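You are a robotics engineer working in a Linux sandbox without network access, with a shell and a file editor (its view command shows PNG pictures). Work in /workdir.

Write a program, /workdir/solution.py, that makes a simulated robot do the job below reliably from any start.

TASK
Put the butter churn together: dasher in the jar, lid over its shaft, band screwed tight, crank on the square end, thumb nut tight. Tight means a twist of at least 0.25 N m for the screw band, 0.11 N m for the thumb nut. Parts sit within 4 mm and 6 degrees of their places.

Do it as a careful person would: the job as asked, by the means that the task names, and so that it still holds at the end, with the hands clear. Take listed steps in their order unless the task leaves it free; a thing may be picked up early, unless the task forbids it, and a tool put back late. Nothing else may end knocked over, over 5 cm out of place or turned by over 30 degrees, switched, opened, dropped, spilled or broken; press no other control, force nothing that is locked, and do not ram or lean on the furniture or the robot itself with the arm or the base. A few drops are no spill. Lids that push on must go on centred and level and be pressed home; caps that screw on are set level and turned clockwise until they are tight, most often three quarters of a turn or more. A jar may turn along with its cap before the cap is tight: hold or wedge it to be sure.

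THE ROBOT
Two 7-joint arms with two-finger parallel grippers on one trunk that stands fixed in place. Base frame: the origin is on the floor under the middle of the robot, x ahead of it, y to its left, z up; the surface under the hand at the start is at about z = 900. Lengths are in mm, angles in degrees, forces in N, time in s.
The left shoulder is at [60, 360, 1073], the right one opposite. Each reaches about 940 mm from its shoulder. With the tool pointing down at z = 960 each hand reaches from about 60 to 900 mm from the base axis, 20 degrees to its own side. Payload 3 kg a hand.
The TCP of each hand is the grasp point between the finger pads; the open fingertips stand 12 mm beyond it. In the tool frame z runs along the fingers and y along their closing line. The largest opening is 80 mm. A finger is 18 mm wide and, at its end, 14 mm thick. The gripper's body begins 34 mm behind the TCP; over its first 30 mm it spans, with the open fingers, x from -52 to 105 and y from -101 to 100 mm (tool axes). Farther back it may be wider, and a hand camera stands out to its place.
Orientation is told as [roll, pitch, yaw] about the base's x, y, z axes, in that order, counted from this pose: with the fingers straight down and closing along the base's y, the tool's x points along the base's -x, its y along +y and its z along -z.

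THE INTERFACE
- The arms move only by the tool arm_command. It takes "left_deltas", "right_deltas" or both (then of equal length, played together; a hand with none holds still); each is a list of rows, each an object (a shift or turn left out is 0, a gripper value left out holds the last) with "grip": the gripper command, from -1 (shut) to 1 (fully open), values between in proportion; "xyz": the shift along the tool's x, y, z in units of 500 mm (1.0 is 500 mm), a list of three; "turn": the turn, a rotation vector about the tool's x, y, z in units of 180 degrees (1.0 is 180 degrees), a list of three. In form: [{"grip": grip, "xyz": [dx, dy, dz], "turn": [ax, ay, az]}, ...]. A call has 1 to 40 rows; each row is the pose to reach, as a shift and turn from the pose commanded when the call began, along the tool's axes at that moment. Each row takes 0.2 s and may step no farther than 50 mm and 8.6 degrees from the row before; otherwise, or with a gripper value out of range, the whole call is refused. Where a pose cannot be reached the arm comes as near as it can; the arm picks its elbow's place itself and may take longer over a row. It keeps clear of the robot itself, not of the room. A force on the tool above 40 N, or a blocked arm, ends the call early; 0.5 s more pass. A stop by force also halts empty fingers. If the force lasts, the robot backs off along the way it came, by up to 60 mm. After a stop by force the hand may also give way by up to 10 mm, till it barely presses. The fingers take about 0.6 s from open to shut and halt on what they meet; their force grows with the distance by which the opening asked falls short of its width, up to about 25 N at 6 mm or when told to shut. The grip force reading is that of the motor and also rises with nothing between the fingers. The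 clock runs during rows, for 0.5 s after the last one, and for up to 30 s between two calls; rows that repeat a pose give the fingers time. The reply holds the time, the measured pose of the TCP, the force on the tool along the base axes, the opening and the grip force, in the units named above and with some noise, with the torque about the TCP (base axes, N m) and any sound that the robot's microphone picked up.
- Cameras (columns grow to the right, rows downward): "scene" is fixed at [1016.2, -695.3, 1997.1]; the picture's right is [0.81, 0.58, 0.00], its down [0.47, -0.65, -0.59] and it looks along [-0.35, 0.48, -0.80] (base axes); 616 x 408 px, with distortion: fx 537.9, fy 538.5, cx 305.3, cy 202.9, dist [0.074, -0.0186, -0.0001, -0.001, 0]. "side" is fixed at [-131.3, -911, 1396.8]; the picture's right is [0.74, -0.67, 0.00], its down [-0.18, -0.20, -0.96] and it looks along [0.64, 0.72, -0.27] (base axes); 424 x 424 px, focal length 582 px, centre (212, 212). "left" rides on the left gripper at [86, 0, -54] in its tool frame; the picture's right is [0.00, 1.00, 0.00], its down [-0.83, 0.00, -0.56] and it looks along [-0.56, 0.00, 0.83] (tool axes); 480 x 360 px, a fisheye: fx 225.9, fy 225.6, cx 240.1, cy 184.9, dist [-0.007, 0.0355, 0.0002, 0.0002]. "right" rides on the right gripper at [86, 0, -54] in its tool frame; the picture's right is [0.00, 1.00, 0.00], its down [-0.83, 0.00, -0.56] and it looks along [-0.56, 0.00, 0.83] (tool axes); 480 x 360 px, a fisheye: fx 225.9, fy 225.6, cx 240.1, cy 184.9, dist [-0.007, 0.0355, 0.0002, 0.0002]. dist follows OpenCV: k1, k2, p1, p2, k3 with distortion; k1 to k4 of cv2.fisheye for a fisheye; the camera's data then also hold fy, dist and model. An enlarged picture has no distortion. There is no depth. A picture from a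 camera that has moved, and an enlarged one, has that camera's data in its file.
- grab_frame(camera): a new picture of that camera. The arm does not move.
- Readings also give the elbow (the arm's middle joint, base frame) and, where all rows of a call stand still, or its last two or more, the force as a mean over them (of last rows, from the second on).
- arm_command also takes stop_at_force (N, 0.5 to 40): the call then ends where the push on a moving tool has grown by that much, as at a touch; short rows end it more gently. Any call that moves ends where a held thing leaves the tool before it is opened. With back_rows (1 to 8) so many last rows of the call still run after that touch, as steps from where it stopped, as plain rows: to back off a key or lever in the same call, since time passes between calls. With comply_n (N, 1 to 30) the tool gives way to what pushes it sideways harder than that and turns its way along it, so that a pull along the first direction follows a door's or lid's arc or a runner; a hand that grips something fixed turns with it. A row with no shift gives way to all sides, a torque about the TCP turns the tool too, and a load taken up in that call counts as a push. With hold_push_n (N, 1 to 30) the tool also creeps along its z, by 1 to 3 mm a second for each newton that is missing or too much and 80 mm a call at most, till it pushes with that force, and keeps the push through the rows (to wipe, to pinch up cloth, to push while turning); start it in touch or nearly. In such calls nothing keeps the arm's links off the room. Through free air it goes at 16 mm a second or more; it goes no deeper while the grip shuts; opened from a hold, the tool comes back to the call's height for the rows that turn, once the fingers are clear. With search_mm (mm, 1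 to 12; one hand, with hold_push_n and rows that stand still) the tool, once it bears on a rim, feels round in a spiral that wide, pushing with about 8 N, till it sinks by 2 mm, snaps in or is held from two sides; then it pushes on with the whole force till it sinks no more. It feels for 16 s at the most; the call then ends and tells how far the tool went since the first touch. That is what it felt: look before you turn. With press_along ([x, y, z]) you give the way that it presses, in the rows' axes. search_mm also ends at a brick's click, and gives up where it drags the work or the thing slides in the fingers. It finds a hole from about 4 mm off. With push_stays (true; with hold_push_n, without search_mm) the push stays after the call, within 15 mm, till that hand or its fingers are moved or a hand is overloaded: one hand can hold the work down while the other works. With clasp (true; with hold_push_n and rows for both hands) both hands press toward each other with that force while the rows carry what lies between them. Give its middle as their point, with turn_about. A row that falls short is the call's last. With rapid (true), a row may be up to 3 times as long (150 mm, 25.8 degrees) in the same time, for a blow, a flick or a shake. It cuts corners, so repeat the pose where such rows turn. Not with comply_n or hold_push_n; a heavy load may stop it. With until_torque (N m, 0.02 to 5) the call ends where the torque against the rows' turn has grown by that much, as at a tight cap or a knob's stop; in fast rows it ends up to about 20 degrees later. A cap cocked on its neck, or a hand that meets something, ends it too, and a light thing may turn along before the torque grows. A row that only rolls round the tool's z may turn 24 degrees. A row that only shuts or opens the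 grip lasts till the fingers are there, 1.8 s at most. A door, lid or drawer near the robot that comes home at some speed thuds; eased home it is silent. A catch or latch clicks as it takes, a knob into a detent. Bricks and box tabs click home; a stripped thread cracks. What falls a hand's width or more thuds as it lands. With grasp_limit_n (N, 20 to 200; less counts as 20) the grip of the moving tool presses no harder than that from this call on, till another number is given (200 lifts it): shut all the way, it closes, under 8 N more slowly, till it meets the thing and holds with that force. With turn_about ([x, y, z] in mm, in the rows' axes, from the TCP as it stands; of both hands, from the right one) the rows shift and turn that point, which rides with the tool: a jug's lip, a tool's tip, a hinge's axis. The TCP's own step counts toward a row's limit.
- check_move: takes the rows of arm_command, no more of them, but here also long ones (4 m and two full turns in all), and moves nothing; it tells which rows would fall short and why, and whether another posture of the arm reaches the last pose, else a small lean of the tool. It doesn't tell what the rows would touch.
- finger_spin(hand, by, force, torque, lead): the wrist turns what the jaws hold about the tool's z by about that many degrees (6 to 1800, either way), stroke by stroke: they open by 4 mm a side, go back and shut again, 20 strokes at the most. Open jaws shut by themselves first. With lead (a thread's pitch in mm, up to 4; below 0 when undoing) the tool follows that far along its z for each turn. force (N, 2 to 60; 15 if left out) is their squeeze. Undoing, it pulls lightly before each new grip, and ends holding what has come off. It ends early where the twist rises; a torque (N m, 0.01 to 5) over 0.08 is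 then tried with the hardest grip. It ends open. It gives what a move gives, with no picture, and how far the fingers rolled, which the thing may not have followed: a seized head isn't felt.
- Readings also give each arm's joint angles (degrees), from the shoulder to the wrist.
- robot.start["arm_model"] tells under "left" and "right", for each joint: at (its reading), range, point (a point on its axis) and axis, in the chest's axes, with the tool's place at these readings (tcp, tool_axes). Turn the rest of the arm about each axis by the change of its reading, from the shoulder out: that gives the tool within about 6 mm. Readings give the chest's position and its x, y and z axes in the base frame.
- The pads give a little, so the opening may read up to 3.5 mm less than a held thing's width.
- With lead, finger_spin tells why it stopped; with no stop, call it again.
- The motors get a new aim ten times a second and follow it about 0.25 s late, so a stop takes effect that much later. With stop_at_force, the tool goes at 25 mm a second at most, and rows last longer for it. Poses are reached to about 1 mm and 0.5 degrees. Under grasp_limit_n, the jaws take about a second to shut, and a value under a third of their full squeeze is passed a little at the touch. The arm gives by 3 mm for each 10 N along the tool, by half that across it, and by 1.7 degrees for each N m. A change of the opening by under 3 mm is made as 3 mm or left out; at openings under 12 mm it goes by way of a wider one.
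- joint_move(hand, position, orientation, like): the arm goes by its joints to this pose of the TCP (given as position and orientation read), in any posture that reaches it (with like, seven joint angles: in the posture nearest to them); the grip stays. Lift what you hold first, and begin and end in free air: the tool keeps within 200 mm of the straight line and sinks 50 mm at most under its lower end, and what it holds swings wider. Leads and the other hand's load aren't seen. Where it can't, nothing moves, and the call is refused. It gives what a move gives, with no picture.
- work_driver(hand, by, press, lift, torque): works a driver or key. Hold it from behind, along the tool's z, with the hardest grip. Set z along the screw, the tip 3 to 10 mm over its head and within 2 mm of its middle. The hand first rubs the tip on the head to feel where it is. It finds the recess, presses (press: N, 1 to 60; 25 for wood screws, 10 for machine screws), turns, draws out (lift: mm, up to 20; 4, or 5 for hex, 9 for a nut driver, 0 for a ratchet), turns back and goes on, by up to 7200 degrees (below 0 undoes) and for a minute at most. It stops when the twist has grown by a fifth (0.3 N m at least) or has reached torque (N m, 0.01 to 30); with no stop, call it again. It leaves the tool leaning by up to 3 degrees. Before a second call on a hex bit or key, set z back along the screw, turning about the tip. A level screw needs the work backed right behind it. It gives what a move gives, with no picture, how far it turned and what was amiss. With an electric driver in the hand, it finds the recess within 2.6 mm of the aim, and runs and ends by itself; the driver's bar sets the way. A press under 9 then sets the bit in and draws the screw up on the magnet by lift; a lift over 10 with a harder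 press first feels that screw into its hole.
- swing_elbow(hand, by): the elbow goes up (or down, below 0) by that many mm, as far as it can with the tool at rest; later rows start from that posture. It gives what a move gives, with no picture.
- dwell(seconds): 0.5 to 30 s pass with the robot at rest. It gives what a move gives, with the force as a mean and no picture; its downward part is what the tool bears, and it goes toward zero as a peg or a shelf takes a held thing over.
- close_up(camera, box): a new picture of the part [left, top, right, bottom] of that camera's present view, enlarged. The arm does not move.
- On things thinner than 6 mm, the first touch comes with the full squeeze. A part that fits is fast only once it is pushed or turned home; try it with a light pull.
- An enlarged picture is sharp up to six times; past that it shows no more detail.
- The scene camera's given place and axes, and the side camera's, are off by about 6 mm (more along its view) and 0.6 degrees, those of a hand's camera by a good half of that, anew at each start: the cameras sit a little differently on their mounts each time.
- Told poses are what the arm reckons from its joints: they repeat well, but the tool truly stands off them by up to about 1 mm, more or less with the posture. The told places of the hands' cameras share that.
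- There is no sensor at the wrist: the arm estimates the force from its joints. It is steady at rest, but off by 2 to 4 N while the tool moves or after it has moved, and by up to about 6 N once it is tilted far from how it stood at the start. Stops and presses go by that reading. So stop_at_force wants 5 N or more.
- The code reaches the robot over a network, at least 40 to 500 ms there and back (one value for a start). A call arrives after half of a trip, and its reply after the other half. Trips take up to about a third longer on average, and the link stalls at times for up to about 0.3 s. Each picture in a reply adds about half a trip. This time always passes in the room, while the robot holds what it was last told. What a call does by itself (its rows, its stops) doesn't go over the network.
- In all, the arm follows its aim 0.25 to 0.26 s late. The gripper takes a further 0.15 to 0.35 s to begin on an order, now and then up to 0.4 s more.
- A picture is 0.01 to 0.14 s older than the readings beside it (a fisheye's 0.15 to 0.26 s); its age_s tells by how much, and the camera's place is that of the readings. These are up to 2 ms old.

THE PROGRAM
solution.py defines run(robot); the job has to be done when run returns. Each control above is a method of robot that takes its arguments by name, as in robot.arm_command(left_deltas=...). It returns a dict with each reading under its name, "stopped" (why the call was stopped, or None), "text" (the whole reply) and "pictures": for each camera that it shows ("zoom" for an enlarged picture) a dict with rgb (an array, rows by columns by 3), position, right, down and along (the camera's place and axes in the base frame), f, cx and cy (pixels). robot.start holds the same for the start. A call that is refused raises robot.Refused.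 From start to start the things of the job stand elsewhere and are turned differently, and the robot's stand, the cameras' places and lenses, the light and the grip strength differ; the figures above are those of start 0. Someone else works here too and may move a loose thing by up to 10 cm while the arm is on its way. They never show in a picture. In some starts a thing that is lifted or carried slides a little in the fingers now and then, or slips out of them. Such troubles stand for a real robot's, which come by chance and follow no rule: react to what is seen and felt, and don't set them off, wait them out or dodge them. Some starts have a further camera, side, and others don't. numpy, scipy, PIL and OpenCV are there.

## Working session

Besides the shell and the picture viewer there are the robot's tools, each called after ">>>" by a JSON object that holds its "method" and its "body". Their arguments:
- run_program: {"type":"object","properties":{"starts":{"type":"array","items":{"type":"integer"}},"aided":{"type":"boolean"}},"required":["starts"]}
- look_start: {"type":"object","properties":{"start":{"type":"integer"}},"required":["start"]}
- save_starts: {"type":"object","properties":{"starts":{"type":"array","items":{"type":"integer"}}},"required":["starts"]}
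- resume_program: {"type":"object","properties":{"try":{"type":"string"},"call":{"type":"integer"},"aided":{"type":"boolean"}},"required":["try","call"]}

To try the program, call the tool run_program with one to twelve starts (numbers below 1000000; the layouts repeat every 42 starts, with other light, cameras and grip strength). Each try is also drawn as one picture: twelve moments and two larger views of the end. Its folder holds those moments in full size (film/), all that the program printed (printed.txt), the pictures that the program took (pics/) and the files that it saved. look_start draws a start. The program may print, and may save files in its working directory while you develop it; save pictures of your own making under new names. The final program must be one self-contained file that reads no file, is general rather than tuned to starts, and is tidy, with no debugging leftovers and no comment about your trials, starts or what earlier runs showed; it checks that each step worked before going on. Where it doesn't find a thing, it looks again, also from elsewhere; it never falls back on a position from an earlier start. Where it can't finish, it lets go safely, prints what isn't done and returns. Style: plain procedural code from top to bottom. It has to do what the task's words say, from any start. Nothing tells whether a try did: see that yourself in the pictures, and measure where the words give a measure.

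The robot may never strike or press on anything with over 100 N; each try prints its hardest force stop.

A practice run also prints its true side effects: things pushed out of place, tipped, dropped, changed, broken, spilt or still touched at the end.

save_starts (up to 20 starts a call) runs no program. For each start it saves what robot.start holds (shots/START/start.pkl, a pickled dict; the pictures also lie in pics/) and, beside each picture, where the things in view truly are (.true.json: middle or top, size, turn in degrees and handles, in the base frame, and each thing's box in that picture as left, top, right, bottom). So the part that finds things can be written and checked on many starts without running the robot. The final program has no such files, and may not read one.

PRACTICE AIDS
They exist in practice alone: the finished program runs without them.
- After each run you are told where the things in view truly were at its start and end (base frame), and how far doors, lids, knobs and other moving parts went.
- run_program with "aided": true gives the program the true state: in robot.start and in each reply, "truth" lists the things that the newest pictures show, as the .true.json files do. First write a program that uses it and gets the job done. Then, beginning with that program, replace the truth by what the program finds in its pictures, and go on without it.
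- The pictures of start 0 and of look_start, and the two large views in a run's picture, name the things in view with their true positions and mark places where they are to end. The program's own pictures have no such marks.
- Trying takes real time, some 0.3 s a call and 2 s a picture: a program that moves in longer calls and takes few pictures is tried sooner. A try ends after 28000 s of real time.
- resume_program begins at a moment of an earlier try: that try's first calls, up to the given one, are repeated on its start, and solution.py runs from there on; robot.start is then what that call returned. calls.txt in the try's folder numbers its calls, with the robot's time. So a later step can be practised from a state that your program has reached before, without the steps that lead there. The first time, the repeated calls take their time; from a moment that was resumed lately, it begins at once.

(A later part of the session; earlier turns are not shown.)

```bash
cd /workdir/dev; cat plan.py
```

```text
# ---------------------------------------------------------------- planning

PARKED = {'left': np.array([380.0, 500, 1230, -45, 0, 0]), 'right': np.array([380.0, -500, 1230, 45, 0, 0])}
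EASY_POSTURE = [-24.0, -40.0, 0.0, 130.0, 0.0, 90.0, -69.0]
LEANS = (0, -15, -30, -42, -50, 15, 30, 45)
CRUISE = 265.0
SHORT_STROKE = {'band': 12, 'nut': 45}

# Where a part is gripped: the middle of the pads in the part's frame, and the part's width there.
GRIPS = {'dasher': [(0, 0, 165, 10)], 'lid': [(0, 0, 27, 21.8)], 'band': [(0, 0, 11, 67.4)],
         'crank': [(0, 0, 9, 20), (56, 0, 29, 17)], 'nut': [(0, 0, 9, 20.5)]}
FALLEN_GRIPS = {'dasher': (0, 0, 140, 10), 'lid': (0, 0, 5.4, 61.6), 'band': (0, 0, 8, 67.4), 'crank': (56, 0, 27, 17), 'nut': (0, 0, 8.5, 20.5)}

# Where a part goes: the part that guides it, and over that one's foot the heights at which it enters and is seated.
SEATS = {'dasher': ('jar', 150, 6.7), 'lid': ('dasher', 197.5, 137.9), 'band': ('lid', 59.6, -2.8),
         'crank': ('dasher', 197.5, 172.6), 'nut': ('dasher', 197.5, 192.5)}


def opening_for(width):
    return min(80.0, width + 22)


def obstacles(without=(), extra=np.zeros((0, 3))):
    """A search tree of all that stands on the counter, but for the parts named."""
    parts = [apply(P, surface(SHAPES[name], 6)) for name, P in STATE['parts'].items() if name not in without]
    return cKDTree(np.vstack([STATE['clutter'], extra] + parts))


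def placed(stances, points):
    T = pose_of(stances)
    return points @ T[..., :3, :3].swapaxes(-1, -2) + T[..., None, :3, 3]


def room(tree, points, enough=30.0):
    """For each row of points, the least distance from an obstacle."""
    low = points[..., 2] < tree.maxes[2] + enough
    distance = np.full(low.shape, float(enough))
    distance[low] = tree.query(points[low], distance_upper_bound=enough)[0]
    return distance.min(tuple(range(1, low.ndim)), initial=enough)


def arm_room(tree, hand, q):
    """For each route of joint angles, how far the forearm, its bulge at the wrist and the wrist stay from the obstacles."""
    R, p, joints, axes = links(hand, q.reshape(-1, 7))
    forearm = joints[:, 3:4] + np.linspace(0.3, 1, 8)[:, None] * (joints[:, 4:5] - joints[:, 3:4])
    points = np.concatenate([forearm, forearm[:, 4:] + 75 * axes[:, 5:6], (p - 250 * R[:, :, 2])[:, None]], 1)
    return room(tree, points.reshape(len(q), -1, 3), 90) - 60


def between(a, b, count):
    """Evenly spaced steps from each row of a to that of b, without a itself."""
    return a[:, None] + np.linspace(0, 1, count + 1)[1:, None] * (b - a)[:, None]


def strain(clearance, ease):
    """What speaks against a way of moving: little room, or little ease in the joints."""
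    cost = 300 / np.clip(clearance, 1, 30) + 100 / np.clip(ease, 1, 25) - 14
    return np.where((clearance < 2) | (ease < 2), np.inf, cost)


def tried(stances):
    """What speaks against stances like those with which a step has failed."""
    return sum(40 * (abs(stances - other)[:, :5] < [25, 25, 25, 15, 10]).all(1) for other in STATE['failed'])


def brink(name, points):
    """What speaks against holding or standing a part near the counter's edge."""
    return 0.2 * np.maximum(60 + size_of(name) / 2 - inland(points), 0)


def cheapest(cost, count):
    order = np.argsort(cost, kind='stable')[:count]
    return order[np.isfinite(cost[order])]


def grip_pose(centre, yaw, lean, ground):
    """The tool pose with the middle of the pads at centre, or as much higher as keeps the fingertips off the ground."""
    a = np.radians(abs(lean))
    z = max(centre[2], ground + 2.5 + 9 * (np.cos(a) + np.sin(a)) - 1.2 * np.sin(2 * a))
    return pose_of([centre[0], centre[1], z, yaw, lean, 0]) @ pose([0, 0, -3])


def wrist_from_shoulder(hand, stances):
    return placed(stances, np.array([[0, 0, -207.0]]))[:, 0] - shoulder(hand)


def lifted(hand, stances, z, reach=775):
    """The stances raised to at least z, and drawn toward the shoulder as far as it takes to keep the arm bent."""
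    stances = np.c_[stances[:, :2], np.maximum(stances[:, 2], z), stances[:, 3:]]
    wrist = wrist_from_shoulder(hand, stances)
    excess = np.linalg.norm(wrist[:, :2], axis=1) - np.sqrt(np.maximum(reach ** 2 - wrist[:, 2] ** 2, 0))
    stances[:, :2] -= unit(wrist[:, :2]) * np.maximum(excess, 0)[:, None]
    return stances


def from_park(hand, corners):
    """The joint angles at the corners of routes that begin at the parking place, and the ease of each route."""
    routes = np.stack([np.tile(PARKED[hand], (len(corners[0]), 1))] + corners, 1)
    q, ease = follow(hand, STATE['postures'][hand], routes)
    return q, ease[:, -1]


def holds_on(name, grip):
    """The tool poses in which the fingers could close on a part at this grip without the hand touching the counter."""
    P, body = STATE['parts'][name], hand_points()
    if 20 < tilt_of(P) < 160:
        yaws = np.degrees(np.arctan2(P[1, 2], P[0, 2])) + np.array([0, 180])
    elif name == 'crank' and grip[0] == 0:
        yaws = yaw_of(P) + np.array([-10, 0, 10, 170, 180, 190])
    else:
        yaws = range(0, 360, 10)
    holds = [grip_pose(apply(P, grip[:3]), yaw, lean, STATE['floor']) for yaw in yaws for lean in LEANS]
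    return np.array([T for T in holds if apply(T, body)[:, 2].min() > STATE['floor'] + 5])


def ways_to_take(name, grip, hand):
    """The easiest few ways at each lean in which this hand can take a part.

    Each has its cost, the stances at which the approach begins and ends, and the joint angles on the way out.
    """
    centre, own = apply(STATE['parts'][name], grip[:3]), apply(STATE['parts'][name], surface(SHAPES[name], 6))
    tree, points = obstacles([name], own[np.linalg.norm(own - centre, axis=1) > 45]), hand_points(opening_for(grip[3]))
    hold = stance_of(hand, holds_on(name, grip))
    hold = hold[np.linalg.norm(wrist_from_shoulder(hand, hold), axis=1) < 812]
    hold = hold[room(tree, placed(hold, points)) > 2] if len(hold) else hold
    if not len(hold):
        return []
    slant = np.concatenate([np.where(hold[:, 4] > 1, a, -a) for a in (0, 35, 65)])
    hold = np.tile(hold, (3, 1))
    start = hold - 110 * np.c_[pose_of(np.c_[hold[:, :4], slant, 0 * slant])[:, :3, 2], np.zeros((len(hold), 3))]
    high = lifted(hand, start, STATE['floor'] + CRUISE)
    q, ease = from_park(hand, [high, start, hold])
    clearance = arm_room(tree, hand, q) * (ease > 2)
    for share in (0.35, 1):
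        eyes = placed(hold + share * (start - hold), STATE['cameras'][hand][None, :3, 3])[:, 0]
        clearance = np.minimum(clearance, 2 * room(tree, between(eyes, np.tile(centre, (len(eyes), 1)), 20)[:, :-3]) - 8)
    for k in np.flatnonzero(clearance > 2):
        path = np.concatenate([between(start[[k]], hold[[k]], 5), between(high[[k]], start[[k]], 5)], 1)
        clearance[k] = min(clearance[k], room(tree, placed(path, points))[0])
    flat_view = np.maximum(0.6 - unit(eyes - centre)[:, 2], 0)
    knob_in_view = (grip == GRIPS['crank'][0]) * (abs(wrapped(hold[:, 3] - yaw_of(STATE['parts'][name]))) > 90)
    cost = 0.03 * abs(slant) + 0.1 * abs(hold[:, 4]) + 50 * flat_view + 6 * knob_in_view + strain(clearance, ease) + tried(hold)
    full = cost + brink(name, start[:, :3])
    chosen = {k for lean in LEANS for rank in (cost, full) for k in cheapest(np.where(abs(hold[:, 4] - lean) < 1, rank, np.inf), 6)}
    return [{'hand': hand, 'grip': grip, 'cost': full[k], 'start': start[k], 'hold': hold[k], 'q': q[k, 1]} for k in sorted(chosen)]


def look_pose(T):
    """The tool pose drawn back from T, so that the camera sees what lies under the held part."""
    return pose(T[:3, 3] - 45 * unit(T[:3, 0] * [1, 1, 0]) + [0, 0, 20], T[:3, :3])


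def plan_carry(name, choices, leans, relay):
    """Of these pairs of a way to take a part and a goal, the easiest, or None.

    The goal is the part's seat or, for a relay, a place on the counter. The tool's lean there is in the range given.
    """
    plans, tree, beside = [], obstacles([name]), obstacles([name] if relay else [name, 'dasher'])
    entry = 30 if relay else SEATS[name][1] - SEATS[name][2]
    for hand in HANDS:
        options = [dict(way, goal=goal, seat=stance_of(hand, goal @ inv(STATE['parts'][name]) @ pose_of(way['hold'])))
                   for way, goal in choices if way['hand'] == hand]
        options = [option for option in options if leans[0] <= option['seat'][4] <= leans[1]]
        if not options:
            continue
        cost, start, hold, seat, q = (np.array([option[key] for option in options]) for key in ('cost', 'start', 'hold', 'seat', 'q'))
        over = seat + [0, 0, entry + 10, 0, 0, 0]
        look = stance_of(hand, np.array([T @ pose([0, 0, -70]) if relay else look_pose(T) for T in pose_of(over)]), seat[:, 3])
        high = lifted(hand, start, np.maximum(look[:, 2], STATE['floor'] + CRUISE))
        near = lifted(hand, look, high[:, 2])
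        q, ease = follow(hand, q, np.stack([start, high, near, look, over, seat], 1))
        cost = cost + 0.01 * abs(seat[:, 3] - hold[:, 3]) + 0.002 * np.linalg.norm(near[:, :2] - high[:, :2], axis=1)
        for k in cheapest(cost + strain(30, ease[:, -1]), 60):
            load = apply(inv(pose_of(hold[k])) @ STATE['parts'][name], surface(SHAPES[name]))
            legs = (hold, start, 4), (start, high, 4), (high, near, 12), (near, look, 2 + 4 * relay)
            trip = np.concatenate([between(a[[k]], b[[k]], count) for a, b, count in legs], 1)
            landing = np.concatenate([between(look[[k]], over[[k]], 2), between(over[[k]], seat[[k]], 4)], 1)
            clearance = min(room(tree, placed(trip, np.vstack([load, hand_points(options[k]['grip'][3])])))[0],
                            room(beside, placed(landing, hand_points()))[0], arm_room(tree, hand, q[[k]])[0])
            plans.append(dict(options[k], cost=cost[k] + strain(clearance, ease[k, -1]), high=high[k], near=near[k], look=look[k], relay=relay))
            plans[-1]['dbg'] = clearance, ease[k, -1]  # dev
    return min((plan for plan in plans if np.isfinite(plan['cost'])), key=lambda plan: plan['cost'], default=None)


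def plan_fitting(name, ways):
    """A way to bring a part straight to its seat on the churn, or None."""
    guide, _, seat = SEATS[name]
    goals = [raised(STATE['parts'][guide], seat) @ pose(R=spin('z', a)) for a in range(0, 360, 90 if name == 'crank' else 20)]
    choices = [(way, goal) for way in ways if way['grip'] == GRIPS[name][0] for goal in goals]
    return plan_carry(name, choices, (-52, -40 if name == 'band' else 32), False)


def free_spots(name, hands):
    """Places on the counter with room for a part and a hand, which these hands reach well; best first."""
    spots = cell_points(0, 6)[inland(cell_points(0, 6)) > 60]
    clearance = room(obstacles([name]), spots[:, None] + np.arange(10, 200, 30)[:, None] * [0, 0, 1], 140)
    cost = np.where(clearance > 75, 140 - clearance, np.inf) + 0.1 * np.linalg.norm(spots - STATE['parts'][name][:3, 3], axis=1)
    cost += sum(np.maximum(np.linalg.norm(spots[:, :2] - shoulder(hand)[:2], axis=1) - 700, 0) for hand in hands)
    cost += brink(name, spots)
    chosen = []
    for k in cheapest(cost, len(cost)):
        if all(np.linalg.norm(spots[k] - other) > 70 for other in chosen):
            chosen.append(spots[k])
    return chosen


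def plan_relay(name, ways):
    """A way to set a part down upright at a place from where it can well be fitted, or None."""
    worker = min(HANDS, key=lambda hand: np.linalg.norm(STATE['parts']['jar'][:3, 3] - shoulder(hand)))
    where, plans = STATE['parts'][name], []
    for spot in free_spots(name, {worker, min(ways, key=lambda way: way['cost'])['hand']})[:4]:
        turns = (0, 60, 120, 180, 240, 300) if name == 'crank' else range(0, 360, 30)
        plan = plan_carry(name, [(way, pose(spot, spin('z', bearing(worker, spot) + a))) for way in ways for a in turns], (-52, 32), True)
        if plan:
            STATE['parts'][name] = plan['goal']
            onward = plan_fitting(name, ways_to_take(name, GRIPS[name][0], worker))
            STATE['parts'][name] = where
            plans += [dict(plan, cost=plan['cost'] + onward['cost'] + 10)] if onward else []
            if onward and onward['cost'] < 25:
                break
    return min(plans, key=lambda plan: plan['cost'], default=None)


def most_upright(name, way):
    """Of the poses in which a part taken this way can be set down over the origin, the one that stands best."""
    G, body, fingers = inv(pose_of(way['hold'])) @ STATE['parts'][name], hand_points(), hand_points(opening_for(way['grip'][3]))
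    goals = []
    for lean in range(-60, 61, 2):
        goal = laid(name, (pose_of([0, 0, 0, way['hold'][3], lean, 0]) @ G)[:3, :3], (0, 0))
        goal = raised(goal, max(STATE['floor'] + 1 - apply(goal @ inv(G), fingers)[:, 2].min(), 0))
        if apply(goal, surface(SHAPES[name], 3))[:, 2].min() < STATE['floor'] + 6 < apply(goal @ inv(G), body)[:, 2].min():
            goals.append(goal)
    return min(goals, key=lambda T: abs(tilt_of(T) - STATE.get('want', 0)), default=None)  # dev
    return min(goals, key=tilt_of, default=None)


def plan_righting(name):
    """A way to set a fallen part down again as nearly upright as one turn of the hand gets it, or None."""
    ways = [(way, most_upright(name, way)) for hand in HANDS for way in ways_to_take(name, FALLEN_GRIPS[name], hand)]
    ways = [(dict(way, cost=way['cost'] + 2 * tilt_of(goal)), goal) for way, goal in ways if goal is not None]
    ways = [(dict(way, cost=way['cost'] - 2 * tilt_of(goal) + 2 * abs(tilt_of(goal) - STATE.get('want', 0))), goal) for way, goal in ways]  # dev
    choices = [(way, pose(spot * [1, 1, 0], spin('z', a)) @ goal) for spot in free_spots(name, HANDS)[:4] for way, goal in ways for a in range(0, 360, 45)]
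    return plan_carry(name, choices, (-61, 61), True)


def plan_errand(name):
    """The easiest way to get a part nearer to its seat: straight there, or by way of a better stand on the counter."""
    if STATE.get('want'): return plan_righting(name)  # dev
    if tilt_of(STATE['parts'][name]) > 20:
        return plan_righting(name)
    ways = [way for grip in GRIPS[name] for hand in HANDS for way in ways_to_take(name, grip, hand)]
    plans = [plan_fitting(name, ways)]
    if ways and not (plans[0] and plans[0]['cost'] < 35):
        plans.append(plan_relay(name, ways))
    return min(filter(None, plans), key=lambda plan: plan['cost'], default=None)


def stroke_pose(name, yaw, lean):
    """The tool pose in which the band or the nut is gripped on the churn."""
    foot = STATE['parts'][name][:3, 3]
    return grip_pose(foot + [0, 0, 16 if name == 'band' else 0], yaw, lean, foot[2] - 0.7)


def plan_arcs(name, hand, lean):
    """The arcs over which a hand can turn the band or the nut at this lean, each with its first yaw and its span.

    At the band, spans near a multiple of 90 degrees are left out: the dasher's square end would not show such a turn.
    """
    yaws = np.round(middle_yaw(hand, STATE['parts'][name][:3, 3]), -1) + np.arange(-360, 201, 10)
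    grips = np.array([np.r_[stroke_pose(name, yaw, lean)[:3, 3], yaw, lean, 0] for yaw in yaws])
    first = np.arange(16, len(yaws))
    steps = first[:, None] - np.arange(17)
    tree = obstacles(['jar'] + list(STATE['fitted']))
    clearance = np.minimum.accumulate(room(tree, placed(grips, hand_points(opening_for(GRIPS[name][0][3]))))[steps], 1)
    over = grips[first] + [0, 0, 70, 0, 0, 0]
    high = lifted(hand, over, STATE['floor'] + CRUISE)
    routes = np.concatenate([np.stack([np.tile(PARKED[hand], (len(first), 1)), high, over], 1), grips[steps]], 1)
    ease = follow(hand, STATE['postures'][hand], routes)[1][:, 2:]
    cost = strain(clearance, ease) + 3000 / (10 * np.arange(17) + 1)
    cost[:, [0, 1, 2, 3] + [7, 8, 9, 10, 11, 15, 16] * (name == 'band')] = np.inf
    return [{'hand': hand, 'lean': lean, 'yaw': yaws[k], 'span': 10 * row.argmin(), 'cost': row.min(), 'high': high[n]}
            for n, (k, row) in enumerate(zip(first, cost)) if np.isfinite(row.min())]


def hold_pose(name, azimuth, lean):
    """The tool pose in which the second hand, coming from this azimuth, steadies the work.

    For the nut it grips the crank's knob. For the band the side of one finger lies on the dasher's tip.
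    """
    yaw = azimuth + 180 * (lean > 0)
    if name == 'nut':
        return pose_of(np.r_[STATE['parts']['crank'][:3, 3] + spin('z', azimuth) @ [56, 0, 29], yaw, lean, 0]) @ pose([0, 0, -3])
    return pose_of(np.r_[STATE['parts']['dasher'][:3, 3] + [0, 0, 197.5], yaw, lean, 0]) @ pose([-9 * np.sign(lean), -7, -5])


def plan_holds(name, hand):
    """The ways in which a hand can steady the work from its own side."""
    leans = (75, 62) if name == 'nut' else (82, -82)
    choices = [(azimuth * (1 if hand == 'left' else -1), lean) for azimuth in range(30, 180, 10) for lean in leans]
    hold = stance_of(hand, np.array([hold_pose(name, *choice) for choice in choices]))
    start = stance_of(hand, pose_of(hold) @ pose([0, 0, -85]), hold[:, 3])
    high = lifted(hand, start, STATE['floor'] + CRUISE + 60)
    q, ease = from_park(hand, [high, start, hold])
    tree = obstacles(['jar'] + STATE['fitted'])
    path = np.concatenate([between(high, start, 4), between(start, hold, 3)], 1)
    cost = strain(np.minimum(room(tree, placed(path, hand_points(48))), arm_room(tree, hand, q)), ease)
    cost += tried(hold)
    return [{'hand': hand, 'azimuth': azimuth, 'lean': lean, 'hold': hold[k], 'high': high[k],
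             'cost': cost[k] + 0.05 * abs(abs(azimuth) - 110) + 3 * leans.index(lean)}
            for k, (azimuth, lean) in enumerate(choices) if np.isfinite(cost[k])]


def hands_apart(name, lean, hold_lean, yaws):
    """How near the turning hand comes to the steadying one at these yaws, counted from the latter's azimuth."""
    helper = cKDTree(apply(hold_pose(name, 0, hold_lean), hand_points(48 if name == 'nut' else 1)))
    return min(helper.query(apply(stroke_pose(name, yaw, lean), hand_points(opening_for(GRIPS[name][0][3]))))[0].min() for yaw in yaws)


def plan_turning(name):
    """The easiest pair of an arc for turning the band or the nut and a hold for the other hand, or None.

    At the band the turning hand leans, so that the dasher's shaft passes its palm. While the other hand is there too,
    the two have to stand side by side: the strokes are then short, and begin at the hold's azimuth plus its lead.
    """
    leans, leads = ((-42, -50), range(180, 201, 5)) if name == 'band' else ((0, 10, 18, 26), range(3, 44, 5))
    pairs, apart = [], {}
    for hand, helper in (HANDS, HANDS[::-1]):
        holds = [dict(hold, lead=lead) for hold in plan_holds(name, helper) for lead in leads]
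        for arc in [arc for lean in leans for arc in plan_arcs(name, hand, lean)]:
            for hold in holds:
                key = (arc['lean'], hold['lean'], (hold['lead'], hold['lead'] - SHORT_STROKE[name]))
                if (arc['yaw'] - hold['azimuth'] - hold['lead']) % 360 <= arc['span'] - SHORT_STROKE[name]:
                    apart[key] = apart.get(key) or hands_apart(name, *key)
                    pairs.append((arc['cost'] + 0.25 * abs(arc['lean']) + hold['cost'] + 200 / apart[key], arc, hold))
    return min(pairs, key=lambda pair: pair[0])[1:] if pairs else None
```

```bash
cd /workdir/dev; cat job.py
```

```text
# ---------------------------------------------------------------- finding and measuring the parts

# Where the left hand looks the counter over from, as x, y, yaw and lean; the right hand mirrors it.
SURVEY = [(480, 160, 0, 0), (450, 380, 0, 0), (660, 380, 0, 0), (660, 160, 0, 0),
          (700, 330, -110, -15), (760, 340, -175, -30), (790, 135, -190, -30), (590, 170, -190, -30)]

# The least edge score at which a part counts as found from afar.
FOUND = {'jar': 0.3, 'dasher': 0.42, 'lid': 0.5, 'band': 0.5, 'crank': 0.45, 'nut': 0.4}

# What is looked at to aim a part, in the frame of the part that guides it.
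SHAFT = TIP + [('round', 0, 0, 5.05, 148, 172.2, 'ts')]
SIGHTS = {'dasher': SHAPES['jar'], 'lid': SHAFT, 'band': SHAPES['lid'],
          'crank': TIP + [('round', 0, 0, 5.05, 170, 172.2, 't')], 'nut': TIP[:2] + [('round', 0, 0, 10, 180, 187, 't')]}

# A part that stops less than this far over its seat has nothing else to rest on.
SLACK = {'dasher': 10, 'lid': 2.8, 'band': 3, 'crank': 4, 'nut': 3}

# How far a part's swing between the pads is searched for. The band is seen along its axis, where a swing hardly shows.
SWING = {'dasher': 30, 'lid': 30, 'band': 2, 'crank': 30, 'nut': 8}

# How else than upright a part can come to rest: its turn about its own axis, and its tilt.
RESTS = {'dasher': [(45, 97)], 'lid': [(0, 127), (0, 180)], 'band': [(0, 90), (0, 180)],
         'crank': [(90, 90), (-90, 90)], 'nut': [(0, 59), (0, 90), (0, 180)]}


class Setback(Exception):
    """A step did not go as meant."""


def go(hand, targets, opening=None, **options):
    if not move(hand, targets, opening, **options):
        raise Setback('the %s hand did not get there (%s)' % (hand, STATE['read']['stopped'] or 'out of reach'))


def creep(hand, target):
    """Move slowly to a tool pose, stopping at a touch. A stop that does not come again was no touch."""
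    for _ in range(3):
        if move(hand, target, step=5, rest=1, stop_at_force=9) or np.linalg.norm(gap(tool(hand), target)[:3]) < 2.5:
            return
    raise Setback('something is in the way of the %s hand' % hand)


def enter(hand, corners, opening=None, **options):
    """Move through corners by which the hand can back out again."""
    for corner in corners:
        go(hand, corner, opening, **options)
        STATE['trails'].setdefault(hand, []).append(corner)


def park(hand):
    """Back out the way the hand came, and bring the arm to its easy posture at the parking place."""
    move(hand, STATE['trails'].pop(hand, [])[::-1] + [PARKED[hand]])
    if abs(reading(hand, 'joint angles') - EASY_POSTURE).max() > 20:
        act('joint_move', hand=hand, position=PARKED[hand][:3].tolist(), orientation=[0.0, 0.0, PARKED[hand][3]], like=EASY_POSTURE)
        STATE['aims'].pop(hand, None)
    STATE['postures'][hand], STATE['yaws'][hand] = reading(hand, 'joint angles'), PARKED[hand][3]


def move_churn(name, T):
    """Note a new pose of one of the churn's parts; the others keep to its axis."""
    for other in ['jar'] + STATE['fitted']:
        STATE['parts'][other] = pose(np.r_[T[:2, 3], STATE['parts'][other][2, 3]], STATE['parts'][other][:3, :3])
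    STATE['parts'][name] = T


def churn_shape():
    """The round parts of the churn as far as it is put together, in the jar's frame."""
    pieces = {'dasher': SHAFT[:2] + SHAFT[3:], 'crank': SHAPES['crank'][:1]}
    jar = STATE['parts']['jar'][2, 3] if STATE['fitted'] else 0
    return SHAPES['jar'] + [piece for name in STATE['fitted'] for piece in raised_shape(pieces.get(name, SHAPES[name]), STATE['parts'][name][2, 3] - jar)]


def look_over_counter(height):
    """Views of the counter from both hands as they sweep over it at this height."""
    views = []
    for x, y, yaw, lean in SURVEY:
        move_hands({hand: np.array([x, s * y, STATE['floor'] + height, s * yaw, lean, 0]) for hand, s in zip(HANDS, (1, -1))}, 40, rest=2)
        for hand in HANDS:
            if not STATE['calibrated'].get(hand):
                STATE['calibrated'][hand] = calibrate(hand) > 0.7
            views.append(hand_view(hand, act('grab_frame', camera=hand)['pictures'][hand]))
            keep(views[-1], hand, 'survey')  # dev
    move_hands(PARKED)
    for hand in HANDS:
        park(hand)
    return views


def survey(lost=None):
    """Find the jar, the loose parts and whatever else stands about. What is not found is looked for again from elsewhere.

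    A part that was lost may have fallen over, and is examined closely.
    """
    views = []
    for height in (300, 270):
        views += look_over_counter(height)
        map_counter(views[-16:])
        before = [np.r_[STATE['parts']['jar'][:2, 3], STATE['floor']]] if STATE['parts'] else []
        found = {name: find(views, name, SHAPES[name]) for name in SEATS if name not in STATE['fitted']}
        found['jar'] = find(views, 'jar', churn_shape(), before)
        missing = [name for name, (_, score) in found.items() if score < FOUND[name]]
        note('survey', *['%s %.0f,%.0f %.2f' % (name, T[0, 3], T[1, 3], score) for name, (T, score) in found.items()])  # dev
        if not set(missing) - {lost}:
            break
    if 'jar' in missing:
        raise Setback('the jar was not found')
    last = STATE['parts'].get(lost, found.get(lost, found['jar'])[0])[:3, 3]
    STATE['parts'] = {name: STATE['parts'][name] for name in STATE['fitted']}
    STATE['parts'].update({name: T for name, (T, _) in found.items() if name not in missing})
    move_churn('jar', found['jar'][0])
    if lost in found:
        places = sorted(covered_places(views, obstacles([lost])), key=lambda place: np.linalg.norm(place - last))
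        places.insert(0 if STATE['parts'].pop(lost, None) is not None else 2, middle_of(lost, found[lost][0]))
        examine(lost, places[:4])
    clutter = clutter_around(STATE['parts'])
    if STATE['fitted']:
        shaded = np.linalg.norm(clutter[:, :2] - STATE['parts']['jar'][:2, 3], axis=1) < 150
        clutter = clutter[~shaded | (cKDTree(STATE['clutter']).query(clutter)[0] < 12)]
    STATE['clutter'] = clutter


def look_at(hand, shape, T, border=10.0):
    return zoom(hand, apply(T, outline(shape, np.array([0.0, 200, 300]), 4)[0]), border)


def behind(view, names):
    """The view, with what these parts hide left out."""
    hoop = [('round', 29.4 * np.cos(a), 29.4 * np.sin(a), 4.7, 0, 16.3, '') for a in np.radians(range(0, 360, 10))]
    solids = dict(SHAPES, band=hoop, crank=SHAPES['crank'] + [('round', 56, 0, 9.5, 5, 43, '')])
    return dict(view, blockers=view['blockers'] + [(solids[name], STATE['parts'][name]) for name in names])


def locate(views, shape, T, reach, turns=0, tilt=0.0):
    """Fit a shape that stands within so many mm and degrees of T. Returns its pose and how well the views bear it out."""
    poses = np.array([nudged(T, np.r_[0, 0, 0, 0, 0, a]) for a in np.arange(-turns, turns + 1, 5)])
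    for grain, span in [(2, reach)] * (reach > 6) + [(1, min(reach, 6)), (0.4, 1.6)]:
        poses[:, :3, 3] = T[:3, 3]
        T = search(views, shape, poses, grid([span, span, 0], grain), grain)[0]
    T, support = fit(views, shape, T, np.array([3, 3, 1, tilt, tilt, 5 * (turns > 0)]), 1.0 if np.ptp(surface(shape)[:, 0]) < 15 else 2.0)
    if len(visible_edges(views[-1], shape, T, 1)[0]) > 40:
        support = min(support, 1.4 * fit(views[-1:], shape, T, np.array([1, 1, 1, 0, 0, 0]))[1])
    return T, support


def has_heading(name, T):
    """Whether a turn about the upright shows on a part in this pose."""
    return name in ('crank', 'dasher') or 20 < tilt_of(T) < 160


def recognise(views, name, place):
    """Of the ways in which a part can rest near place, the one with the most edges borne out: its pose and support."""
    shape, size, found = SHAPES[name], size_of(name), []
    for rest in [(0, 0)] + RESTS[name]:
        T = laid(name, spin('zy', rest), place)
        step, grain = min(800 / size, 15), 2 + (size > 50) + (size > 100)
        turns = np.arange(0, 360 if has_heading(name, T) else 1, step)
        for span in (12 + size / 4, 2 * grain):
            T = search(views, shape, [turned(T, middle_of(name, T), a) for a in turns], grid([span, span, 0], grain), grain)[0]
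            turns, grain = np.linspace(-step, step, 9) * has_heading(name, T), grain / 2
        found.append(locate(views, shape, T, 2))
    note('rests', name, *[x for T, support in found for x in (T, support)], STATE.get('truth', {}).get(name))  # dev
    return max(found, key=lambda f: (f[1] - 0.45) * sum(len(visible_edges(view, shape, f[0], 1)[0]) for view in views))


def hover(place):
    """Bring the nearer hand high over a place, looking down at it. Returns that hand."""
    hand = min(HANDS, key=lambda hand: np.linalg.norm(place - shoulder(hand)))
    enter(hand, [lifted(hand, np.r_[place, bearing(hand, place), -15, 0][None], STATE['floor'] + CRUISE)[0]], 80, rest=1)
    return hand


def examine(name, places):
    """Look closely at each of these places in turn, until the part is made out clearly; else keep the best likeness."""
    best = 0.48 if name == 'nut' else 0.55
    for place in places:
        hand, views = hover(place), []
        over = tool(hand)
        for side in (0, 100, -100):
            move(hand, over @ pose([0, side, 0]), rest=1)
            views.append(zoom(hand, place[None], 20 + 0.7 * size_of(name)))
        park(hand)
        note('examine', name, place)  # dev
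        T, support = recognise(views, name, place)
        if support > best:
            STATE['parts'][name], best = T, support
        if support > 0.55:
            return


def measure_held():
    """Find how the held part now sits in the fingers; it may have slid down or swung between the pads."""
    hand, name, G = STATE['held']
    shape, T, twist = SHAPES[name], tool(hand), name in ('crank', 'dasher')
    views = [look_at(hand, piece, T @ G, 12) for piece in ([TIP, paddle(True) + paddle(False)] if name == 'dasher' else [shape])]
    up = (T @ G)[:3, 2]
    axes = np.c_[unit(np.cross(T[:3, 1], up)), T[:3, 1], up]
    still = fit(views, shape, T @ G, np.array([0.3, 0.2, 0.3, 0.3, 0.6, 1.5 * twist]), 1.0 + twist, axes=axes)
    swings = [T @ pose([0, 0, 3], spin('y', a)) @ pose([0, 0, -3]) @ G @ pose(R=spin('z', b))
              for a in range(-30, 31, 2) for b in ((-3, 0, 3) if name == 'crank' else [0]) if abs(a) <= SWING[name]]
    slid = search(views, shape, swings, (grid([1 + 2 * twist, 0, 7], 1) - [0, 0, 6]) @ axes.T, 1)[0]
    slid = fit(views, shape, slid, np.array([0.7, 0.2, 2, 0.5, 2, 4 * twist]), axes=axes)
    note('held', name, *[(gap(T @ G, P).reshape(2, 3) @ axes).ravel().round(1) for P, _ in (still, slid)], still[1], slid[1], off(name, still[0]), off(name, slid[0]))  # dev
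    STATE['parts'][name] = (slid if slid[1] > 1.06 * still[1] else still)[0]
    STATE['held'] = (hand, name, inv(T) @ STATE['parts'][name])


# ---------------------------------------------------------------- taking and placing


def grip(hand, name, width):
    if not width - 4.5 < jaws(hand, 0) < width + 2:
        raise Setback('the %s is not between the fingers as it should be' % name)
    note('grip', name, reading(hand, 'grip_width'), reading(hand, 'grip_force'))  # dev


def take(name, plan):
    """Come down on a part, aiming anew on the way, and grip it."""
    hand, P = plan['hand'], STATE['parts'][name]
    hold, start = pose_of(plan['hold']), pose_of(plan['start'])
    way_out, turns = np.r_[start[:3, 3] - hold[:3, 3], 0, 0, 0], 10 * has_heading(name, P)
    enter(hand, [lifted(hand, plan['start'][None], STATE['floor'] + CRUISE)[0], start], opening_for(plan['grip'][3]), rest=1)
    views = []
    for share, reach in ((1, 12), (0.35, 3), (0, 2)):
        if share < 1:
            d = gap(STATE['parts'][name], P) * [1, 1, 0, 0, 0, 1]
            hold = nudged(turned(hold, STATE['parts'][name][:3, 3], d[5] * (name == 'crank' or tilt_of(P) > 20)), d * [1, 1, 0, 0, 0, 0])
            STATE['parts'][name] = nudged(STATE['parts'][name], d)
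            creep(hand, nudged(hold, share * way_out))
        views = views[-1:] + [look_at(hand, SHAPES[name], STATE['parts'][name], reach + 8)]
        P, support = locate(views, SHAPES[name], STATE['parts'][name], reach, turns)
        note('see', name, P, support, off(name, P))  # dev
        if support < 0.45:
            raise Setback('the %s is not where it was' % name)
    STATE['trails'][hand][-1] = nudged(hold, way_out)
    STATE['errand'] = dict(plan, hold=hold)
    grip(hand, name, plan['grip'][3])
    G = inv(tool(hand)) @ P
    G[1, 3] -= apply(G, plan['grip'][:3])[1]
    STATE['held'] = (hand, name, G)


def lower(hand, seat, entry, drift=np.zeros(3)):
    """Feel down to the tool pose seat, slowly where the part enters. Returns the height over seat at which it stops.

    The hand comes down beside seat by drift and takes that up over the last 30 mm.
    """
    height = np.inf
    for _ in range(4):
        heights = [tool(hand)[2, 3] - seat[2, 3]]
        while heights[-1] > -4:
            heights.append(heights[-1] - (5 if 12 < heights[-1] < entry - 28 else 1.6))
        rows = [nudged(seat, np.r_[drift * np.clip((z - 8) / 22, 0, 1) + [0, 0, z], 0, 0, 0]) for z in heights[1:]]
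        move(hand, rows, step=5.5, stop_at_force=6)
        before, height = height, tool(hand)[2, 3] - seat[2, 3]
        note('lower', round(height, 1), reading(hand, 'force'), reading(hand, 'grip_width'))  # dev
        if reading(hand, 'grip_width') < 4:
            raise Setback('the part slipped out of the fingers')
        if height < 2 or height > before - 1:
            break
    return height


def let_go(hand, width):
    jaws(hand, opening_for(width))
    STATE['held'] = None


def set_down(hand, seat):
    """Feel the held part down onto the counter and let go."""
    go(hand, raised(seat, 22), step=15)
    lower(hand, seat, 0)
    let_go(hand, reading(hand, 'grip_width'))
    go(hand, raised(seat, 22), step=15)


def aim_at_seat(name, plan):
    """Look at the held part and its guide from two sides and from straight above.

    Returns the part's pose on its seat and where the jar stands.
    """
    hand, (guide, entry, seat) = plan['hand'], SEATS[name]
    views, goal = [], plan['goal']
    for back, side, height in [(45, 40, entry + 30), (45, -40, entry + 30), (0, 0, entry + 10)] + [(0, 0, 20)] * (name == 'band'):
        target = goal @ inv(STATE['held'][2])
        aside = side * target[:3, 1] - back * unit(target[:3, 0] * [1, 1, 0])
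        target = nudged(target, np.r_[aside + [0, 0, height - seat], 0, 0, 0])
        go(hand, pose_of(lifted(hand, stance_of(hand, target[None]), 0, 795)[0]) if side else target, step=20, rest=1)
        STATE['trails'][hand][1:] = [raised(tool(hand), max(entry + 10 - height, 0))]
        if side >= 0:
            measure_held()
        STATE['parts'][name] = tool(hand) @ STATE['held'][2]
        views.append(behind(look_at(hand, SIGHTS[name], STATE['parts'][guide], 6 if not side else 36 if name == 'lid' else 20), [name]))
        if side < 0:
            jar, support = locate(views, churn_shape(), STATE['parts']['jar'], 12)
            note('see', 'churn', jar, support, off('jar', jar))  # dev
            if support < 0.35:
                raise Setback('the churn is not where it was')
            move_churn('jar', jar)
        if side <= 0:
            turns = 45 * (name in ('lid', 'crank')) if side else 5 * (name == 'crank')
            T, support = locate(views, SIGHTS[name], STATE['parts'][guide], 1 if not side else 6 if name == 'lid' else 4, turns)
            if name == 'nut':
                T = search(views, TIP[:2], T, grid([1.3, 1.3, 0.7], 0.3), 0.3)[0]
                T, support = fit(views, TIP[:2], T, np.array([1, 1, 0.5, 0, 0, 0]), 0.5, step=0.4)
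            note('see', guide, T, support, off(guide, T))  # dev
            if support < 0.45:
                raise Setback('the %s is not where it was' % guide)
            move_churn(guide, T)
            twist = wrapped(yaw_of(T) - yaw_of(goal), 0, 90) if name == 'crank' else 0
            goal = pose(raised(T, seat)[:3, 3], spin('z', twist) @ goal[:3, :3])
    return goal, jar


def check_seat(name, hand, over):
    """See from the tool pose over, and from further back, whether a part sits on its seat, at its height and level."""
    guide, _, height = SEATS[name]
    expected, views = STATE['parts'][name], []
    shape = SHAFT if name == 'dasher' else SHAPES[name]
    for T in (over, look_pose(over)):
        move(hand, T, step=20, rest=1)
        views.append(behind(look_at(hand, shape, expected, 50 if name == 'crank' else 10), STATE['fitted']))
    T, support = locate(views, shape, expected, 4, {'dasher': 45, 'crank': 180}.get(name, 0), 0 if name in ('dasher', 'nut') else 4)
    over_seat = T[2, 3] - STATE['parts'][guide][2, 3] - height
    note('seated', name, T, support, 'over %.1f' % over_seat, off(name, T))  # dev
    if support < 0.48 or over_seat > SLACK[name] or tilt_of(T) > (11 if name == 'crank' else 5):
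        raise Setback('the %s does not sit right' % name)
    STATE['fitted'].append(name)
    move_churn(name, T if name == 'crank' else pose(T[:3, 3], spin('z', yaw_of(T))))


def fit_on(name, plan):
    """Bring the held part down onto its seat on the churn and let go.

    The camera is least sure along its line of sight, so further attempts aim a little short or long.
    """
    hand, (guide, entry, height) = plan['hand'], SEATS[name]
    for beyond in (0, 1, -1, 2, -2):
        goal, jar = aim_at_seat(name, plan)
        drift = np.clip(goal[:3, 3] - jar[:3, 3], -3, 3) * [1, 1, 0] * (name == 'lid')
        seat = goal @ inv(STATE['held'][2])
        seat = nudged(seat, np.r_[beyond * unit(seat[:3, 0] * [1, 1, 0]) - drift, 0, 0, 0])
        if lower(hand, seat, entry - height, drift) < SLACK[name]:
            break
        go(hand, pose(np.r_[tool(hand)[:2, 3], seat[2, 3] + entry - height + 12], seat[:3, :3]), step=10)
    else:
        raise Setback('the %s does not go down onto its seat' % name)
    STATE['parts'][name] = tool(hand) @ STATE['held'][2]
    let_go(hand, plan['grip'][3])
    over = raised(tool(hand), 40 if name in ('dasher', 'crank', 'nut') else entry - height + 10)
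    STATE['trails'][hand][1:] = [over]
    check_seat(name, hand, over)


def carry(name, plan):
    """Carry the held part to where the plan takes it, and leave it there."""
    hand, high, near = plan['hand'], plan['high'], plan['near']
    go(hand, STATE['trails'][hand][-1], step=30)
    STATE['trails'][hand] = [high]
    go(hand, [high, near], step=30)
    STATE['trails'][hand] = [near]
    if plan['relay']:
        if name == 'dasher':
            measure_held()
        enter(hand, [plan['look']], step=30)
        set_down(hand, plan['goal'] @ inv(STATE['held'][2]))
        STATE['parts'][name] = plan['goal']
    else:
        fit_on(name, plan)
    park(hand)


def put_back():
    """Return the held part to where it was taken from."""
    plan = STATE['errand']
    hand, way = plan['hand'], [plan['high'], plan['start']]
    go(hand, STATE['trails'][hand][::-1] + way[:1], step=30)
    STATE['trails'][hand] = way[:1]
    enter(hand, way[1:], step=30)
    set_down(hand, plan['hold'])


def run_errand(name):
    """Take a loose part and fit it, or stand it where it can better be taken from."""
    if name not in STATE['parts']:
        raise Setback('the %s was not found' % name)
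    plan = plan_errand(name)
    if not plan:
        raise Setback('there is no clear way to take the %s' % name)
    note('PLAN', name, plan['hand'], 'relay' * plan['relay'], round(plan['cost']), plan['hold'][:5].round(), plan['seat'][:5].round(), np.round(plan['dbg']))  # dev
    STATE['failed'].append(plan['hold'])
    fallen = tilt_of(STATE['parts'][name]) > 20
    fallen |= bool(STATE.get('want'))  # dev
    take(name, plan)
    carry(name, plan)
    STATE['failed'].pop()
    if fallen:
        examine(name, [middle_of(name, STATE['parts'].pop(name))])


# ---------------------------------------------------------------- screwing tight


def stroke(name, arc, yaw, span, push=0):
    """Grip the band or the nut at this yaw, turn it clockwise, let go and swing back. Returns the twist at the end of the turn.

    During the turn the hand aims push mm too low, and so presses lightly on the thread.
    """
    hand, width, first = arc['hand'], GRIPS[name][0][3], stroke_pose(name, yaw, arc['lean'])
    STATE['trails'][hand][-1] = raised(first, 70)
    go(hand, first, step=10)
    grip(hand, name, width)
    centre = STATE['parts'][name][:3, 3]
    rows = [turned(first, centre, -a, -push) for a in np.linspace(0, span, max(int(span / 7.9) + 2, 9))]
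    whole = send({hand: rows + [raised(rows[-1], push)] * (push > 0)})
    twist = reading(hand, 'moment')[2]
    note('stroke', round(span), whole, gap(first, tool(hand))[[0, 1, 2, 5]], reading(hand, 'force'), twist, rel(name), reading(hand, 'grip_width'), reading(HANDS[hand == 'left'], 'force'))  # dev
    jaws(hand, min(80, width + 13))
    twist -= reading(hand, 'moment')[2]
    note('open', reading(hand, 'moment')[2], twist)  # dev
    done = gap(tool(hand), first)[5]
    if not send({hand: [turned(first, centre, -a) for a in np.linspace(done, 0, int(abs(done) / 7.9) + 2)] + [first]}) or not whole:
        raise Setback('something is in the way of the %s hand' % hand)
    return twist


def follow_churn(hand, name, *earlier):
    """Measure the band or the nut anew, as the churn creeps while it is worked on. Returns the view."""
    view = look_at(hand, SHAPES[name] + raised_shape(TIP, -131) * (name == 'band'), STATE['parts'][name], 10 if name == 'band' else 60)
    views = [behind(v, ['lid', 'dasher'] * (name == 'band')) for v in earlier + (view,)]
    T, support = locate(views, SHAPES[name], STATE['parts'][name], 12 if name == 'band' else 5)
    note('follow', name, T, support)  # dev
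    if support < 0.4:
        raise Setback('the %s is not where it was' % name)
    move_churn(name, T)
    return view


def square_turn(hand):
    """By how many degrees the dasher's square end has turned clockwise since the last look."""
    before = yaw_of(STATE['parts']['dasher'])
    STATE['parts']['dasher'] = locate([follow_churn(hand, 'band')], SIGHTS['crank'], STATE['parts']['dasher'], 2, 45)[0]
    note('pointer', STATE['parts']['dasher'], off('dasher', STATE['parts']['dasher']))  # dev
    return wrapped(before - yaw_of(STATE['parts']['dasher']), 30, 90)


def crank_turn(hand):
    """By how many degrees the crank has turned clockwise since the last look. The hand rises, so as not to hide it."""
    before, low = yaw_of(STATE['parts']['crank']), look_at(hand, SHAPES['nut'], STATE['parts']['nut'])
    move(hand, raised(commanded(hand), 70), step=25, rest=1)
    view = behind(follow_churn(hand, 'nut', low), ['nut'])
    STATE['parts']['crank'], support = locate([view], SHAPES['crank'], STATE['parts']['crank'], 1, 180, 3)
    note('pointer', STATE['parts']['crank'], support, off('crank', STATE['parts']['crank']))  # dev
    if support < 0.5:
        raise Setback('the crank is not where it was')
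    return wrapped(before - yaw_of(STATE['parts']['crank']), 150)


def come_to_turn(name):
    """Bring one hand down around the band or the nut. Returns its arc and the hold for the other hand."""
    pair = plan_turning(name)
    if not pair:
        raise Setback('there is no room to turn the %s' % name)
    arc, hand = pair[0], pair[0]['hand']
    STATE['failed'].append(pair[1]['hold'])
    note('PLAN turn', name, arc['hand'], arc['lean'], arc['yaw'], arc['span'], pair[1]['azimuth'], pair[1]['lean'], pair[1]['lead'])  # dev
    enter(hand, [arc['high'], raised(stroke_pose(name, arc['yaw'], arc['lean']), 70)], opening_for(GRIPS[name][0][3]))
    for height in (25, 0):
        follow_churn(hand, name)
        creep(hand, raised(stroke_pose(name, arc['yaw'], arc['lean']), height))
    return pair


def tighten_band():
    """Run the band down until the jar turns along, and tighten it while the other hand wedges the jar.

    The dasher stands in the jar: its square end shows when the jar turns, and a push on its tip holds the jar down.
    """
    arc, hold = come_to_turn('band')
    hand, helper, yaw = arc['hand'], hold['hand'], hold['azimuth'] + hold['lead']
    square_turn(hand)
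    turns = [0]
    while min(turns[-2:]) < 15 or STATE['parts']['band'][2, 3] > STATE['parts']['lid'][2, 3] - 6:
        if len(turns) * arc['span'] > 1200:
            raise Setback('the band does not run down')
        stroke('band', arc, arc['yaw'], arc['span'], 2.5)
        turns.append(square_turn(hand))
    go(hand, stroke_pose('band', yaw, arc['lean']))
    over = raised(hold_pose('band', hold['azimuth'], hold['lean']), 5)
    enter(helper, [hold['high'], over @ pose([0, 0, -85]), over], 0)
    twists = []
    while sum(twist > 0.35 for twist in twists) < 2:
        if len(twists) == 10:
            raise Setback('the band does not get tight')
        if not twists or reading(helper, 'force')[2] < 22:
            send({helper: [commanded(helper)] * 10}, push_stays=True, hold_push_n=30, press_along=(-tool(helper)[2, :3]).tolist())
            note('press', gap(over, tool(helper))[:3], reading(helper, 'force'))  # dev
        twists.append(stroke('band', arc, yaw, SHORT_STROKE['band']))
    park(helper)
    square_turn(hand)
    STATE['tight'].append('band')
    park(hand)


def tighten_nut():
    """Run the nut down until the crank turns along, bring the knob round to the other hand, and tighten while that holds it."""
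    arc, hold = come_to_turn('nut')
    hand, helper = arc['hand'], hold['hand']
    crank_turn(hand)
    span, down = arc['span'], 0
    for _ in range(4000 // span):
        stroke('nut', arc, arc['yaw'], span, 2.5)
        down += crank_turn(hand)
        to_go = wrapped(yaw_of(STATE['parts']['crank']) - hold['azimuth'], 170)
        if down > 60 and to_go < 10:
            break
        span = min(arc['span'], to_go) if down > 60 else span
    else:
        raise Setback('the nut does not run down')
    yaw = hold['azimuth'] + hold['lead']
    go(hand, [raised(stroke_pose('nut', yaw, arc['lean']), height) for height in (70, 0)], step=10)
    knob = hold_pose('nut', hold['azimuth'], hold['lean'])
    enter(helper, [hold['high'], knob @ pose([0, 0, -85])], 48)
    creep(helper, knob)
    twists = []
    while sum(twist > 0.17 for twist in twists[2:]) < 2:
        if len(twists) == 20:
            raise Setback('the nut does not get tight')
        go(helper, knob, 21)
        twists.append(stroke('nut', arc, yaw, 11 if len(twists) > 3 and len(twists) % 3 else SHORT_STROKE['nut']))
    jaws(helper, 48)
    park(helper)
    crank_turn(hand)
    STATE['tight'].append('nut')
    park(hand)


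# ---------------------------------------------------------------- the job


def withdraw():
    """Put back what is held, let go, and take both hands away."""
    if STATE['held'] and jaws(STATE['held'][0], 0) > 4:
        put_back()
    STATE['held'] = None
    for hand in HANDS:
        jaws(hand, min(80, reading(hand, 'grip_width') + 20))
    for hand in sorted(HANDS, key=lambda hand: tool(hand)[2, 2], reverse=True):
        park(hand)


def recover(name):
    """After a setback with this part, look the counter over again. If the part is not there, see whether it is on its seat."""
    withdraw()
    tell()  # dev
    survey(name)
    if name not in STATE['parts']:
        guide, _, height = SEATS[name]
        STATE['parts'][name] = raised(STATE['parts'][guide], height)
        hand = hover(STATE['parts']['jar'][:3, 3])
        check_seat(name, hand, tool(hand))
        park(hand)


def attempt(step, *arguments):
    """Run a step and tell whether it went through."""
    try:
        step(*arguments)
    except (Setback, STATE['robot'].Refused, ValueError, IndexError) as why:
        note('SETBACK', why, '' if isinstance(why, Setback) else __import__('traceback').format_exc())  # dev
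        print('Setback: %s.' % why)
        return False
    checkpoint('%s_%s' % (step.__name__, ''.join(arguments)))  # dev
    return True


def steps_left():
    steps = [(name, kind) for name in SEATS for kind in ['fitted'] + ['tight'] * (name in ('band', 'nut'))]
    return [(name, kind) for name, kind in steps if name not in STATE[kind]]


def assemble(fine):
    """Go through the steps in their order, looking again after each setback."""
    setbacks = 0
    for _ in range(40):
        if not steps_left() or setbacks == 8:
            break
        name, kind = steps_left()[0]
        if not fine:
            fine = attempt(recover, name)
        elif kind == 'fitted':
            fine = attempt(run_errand, name)
        else:
            fine = attempt(tighten_band if name == 'band' else tighten_nut)
        setbacks += not fine
    for _ in range(3):
        fine = fine or attempt(withdraw)
    tell()  # dev


def run(robot):
    begin(robot)
    assemble(attempt(survey))
    for name, kind in steps_left():
        print('Not done: the %s is not %s.' % (name, kind))
    if not steps_left():
        print('The churn is put together; the band and the nut are tight.')
```

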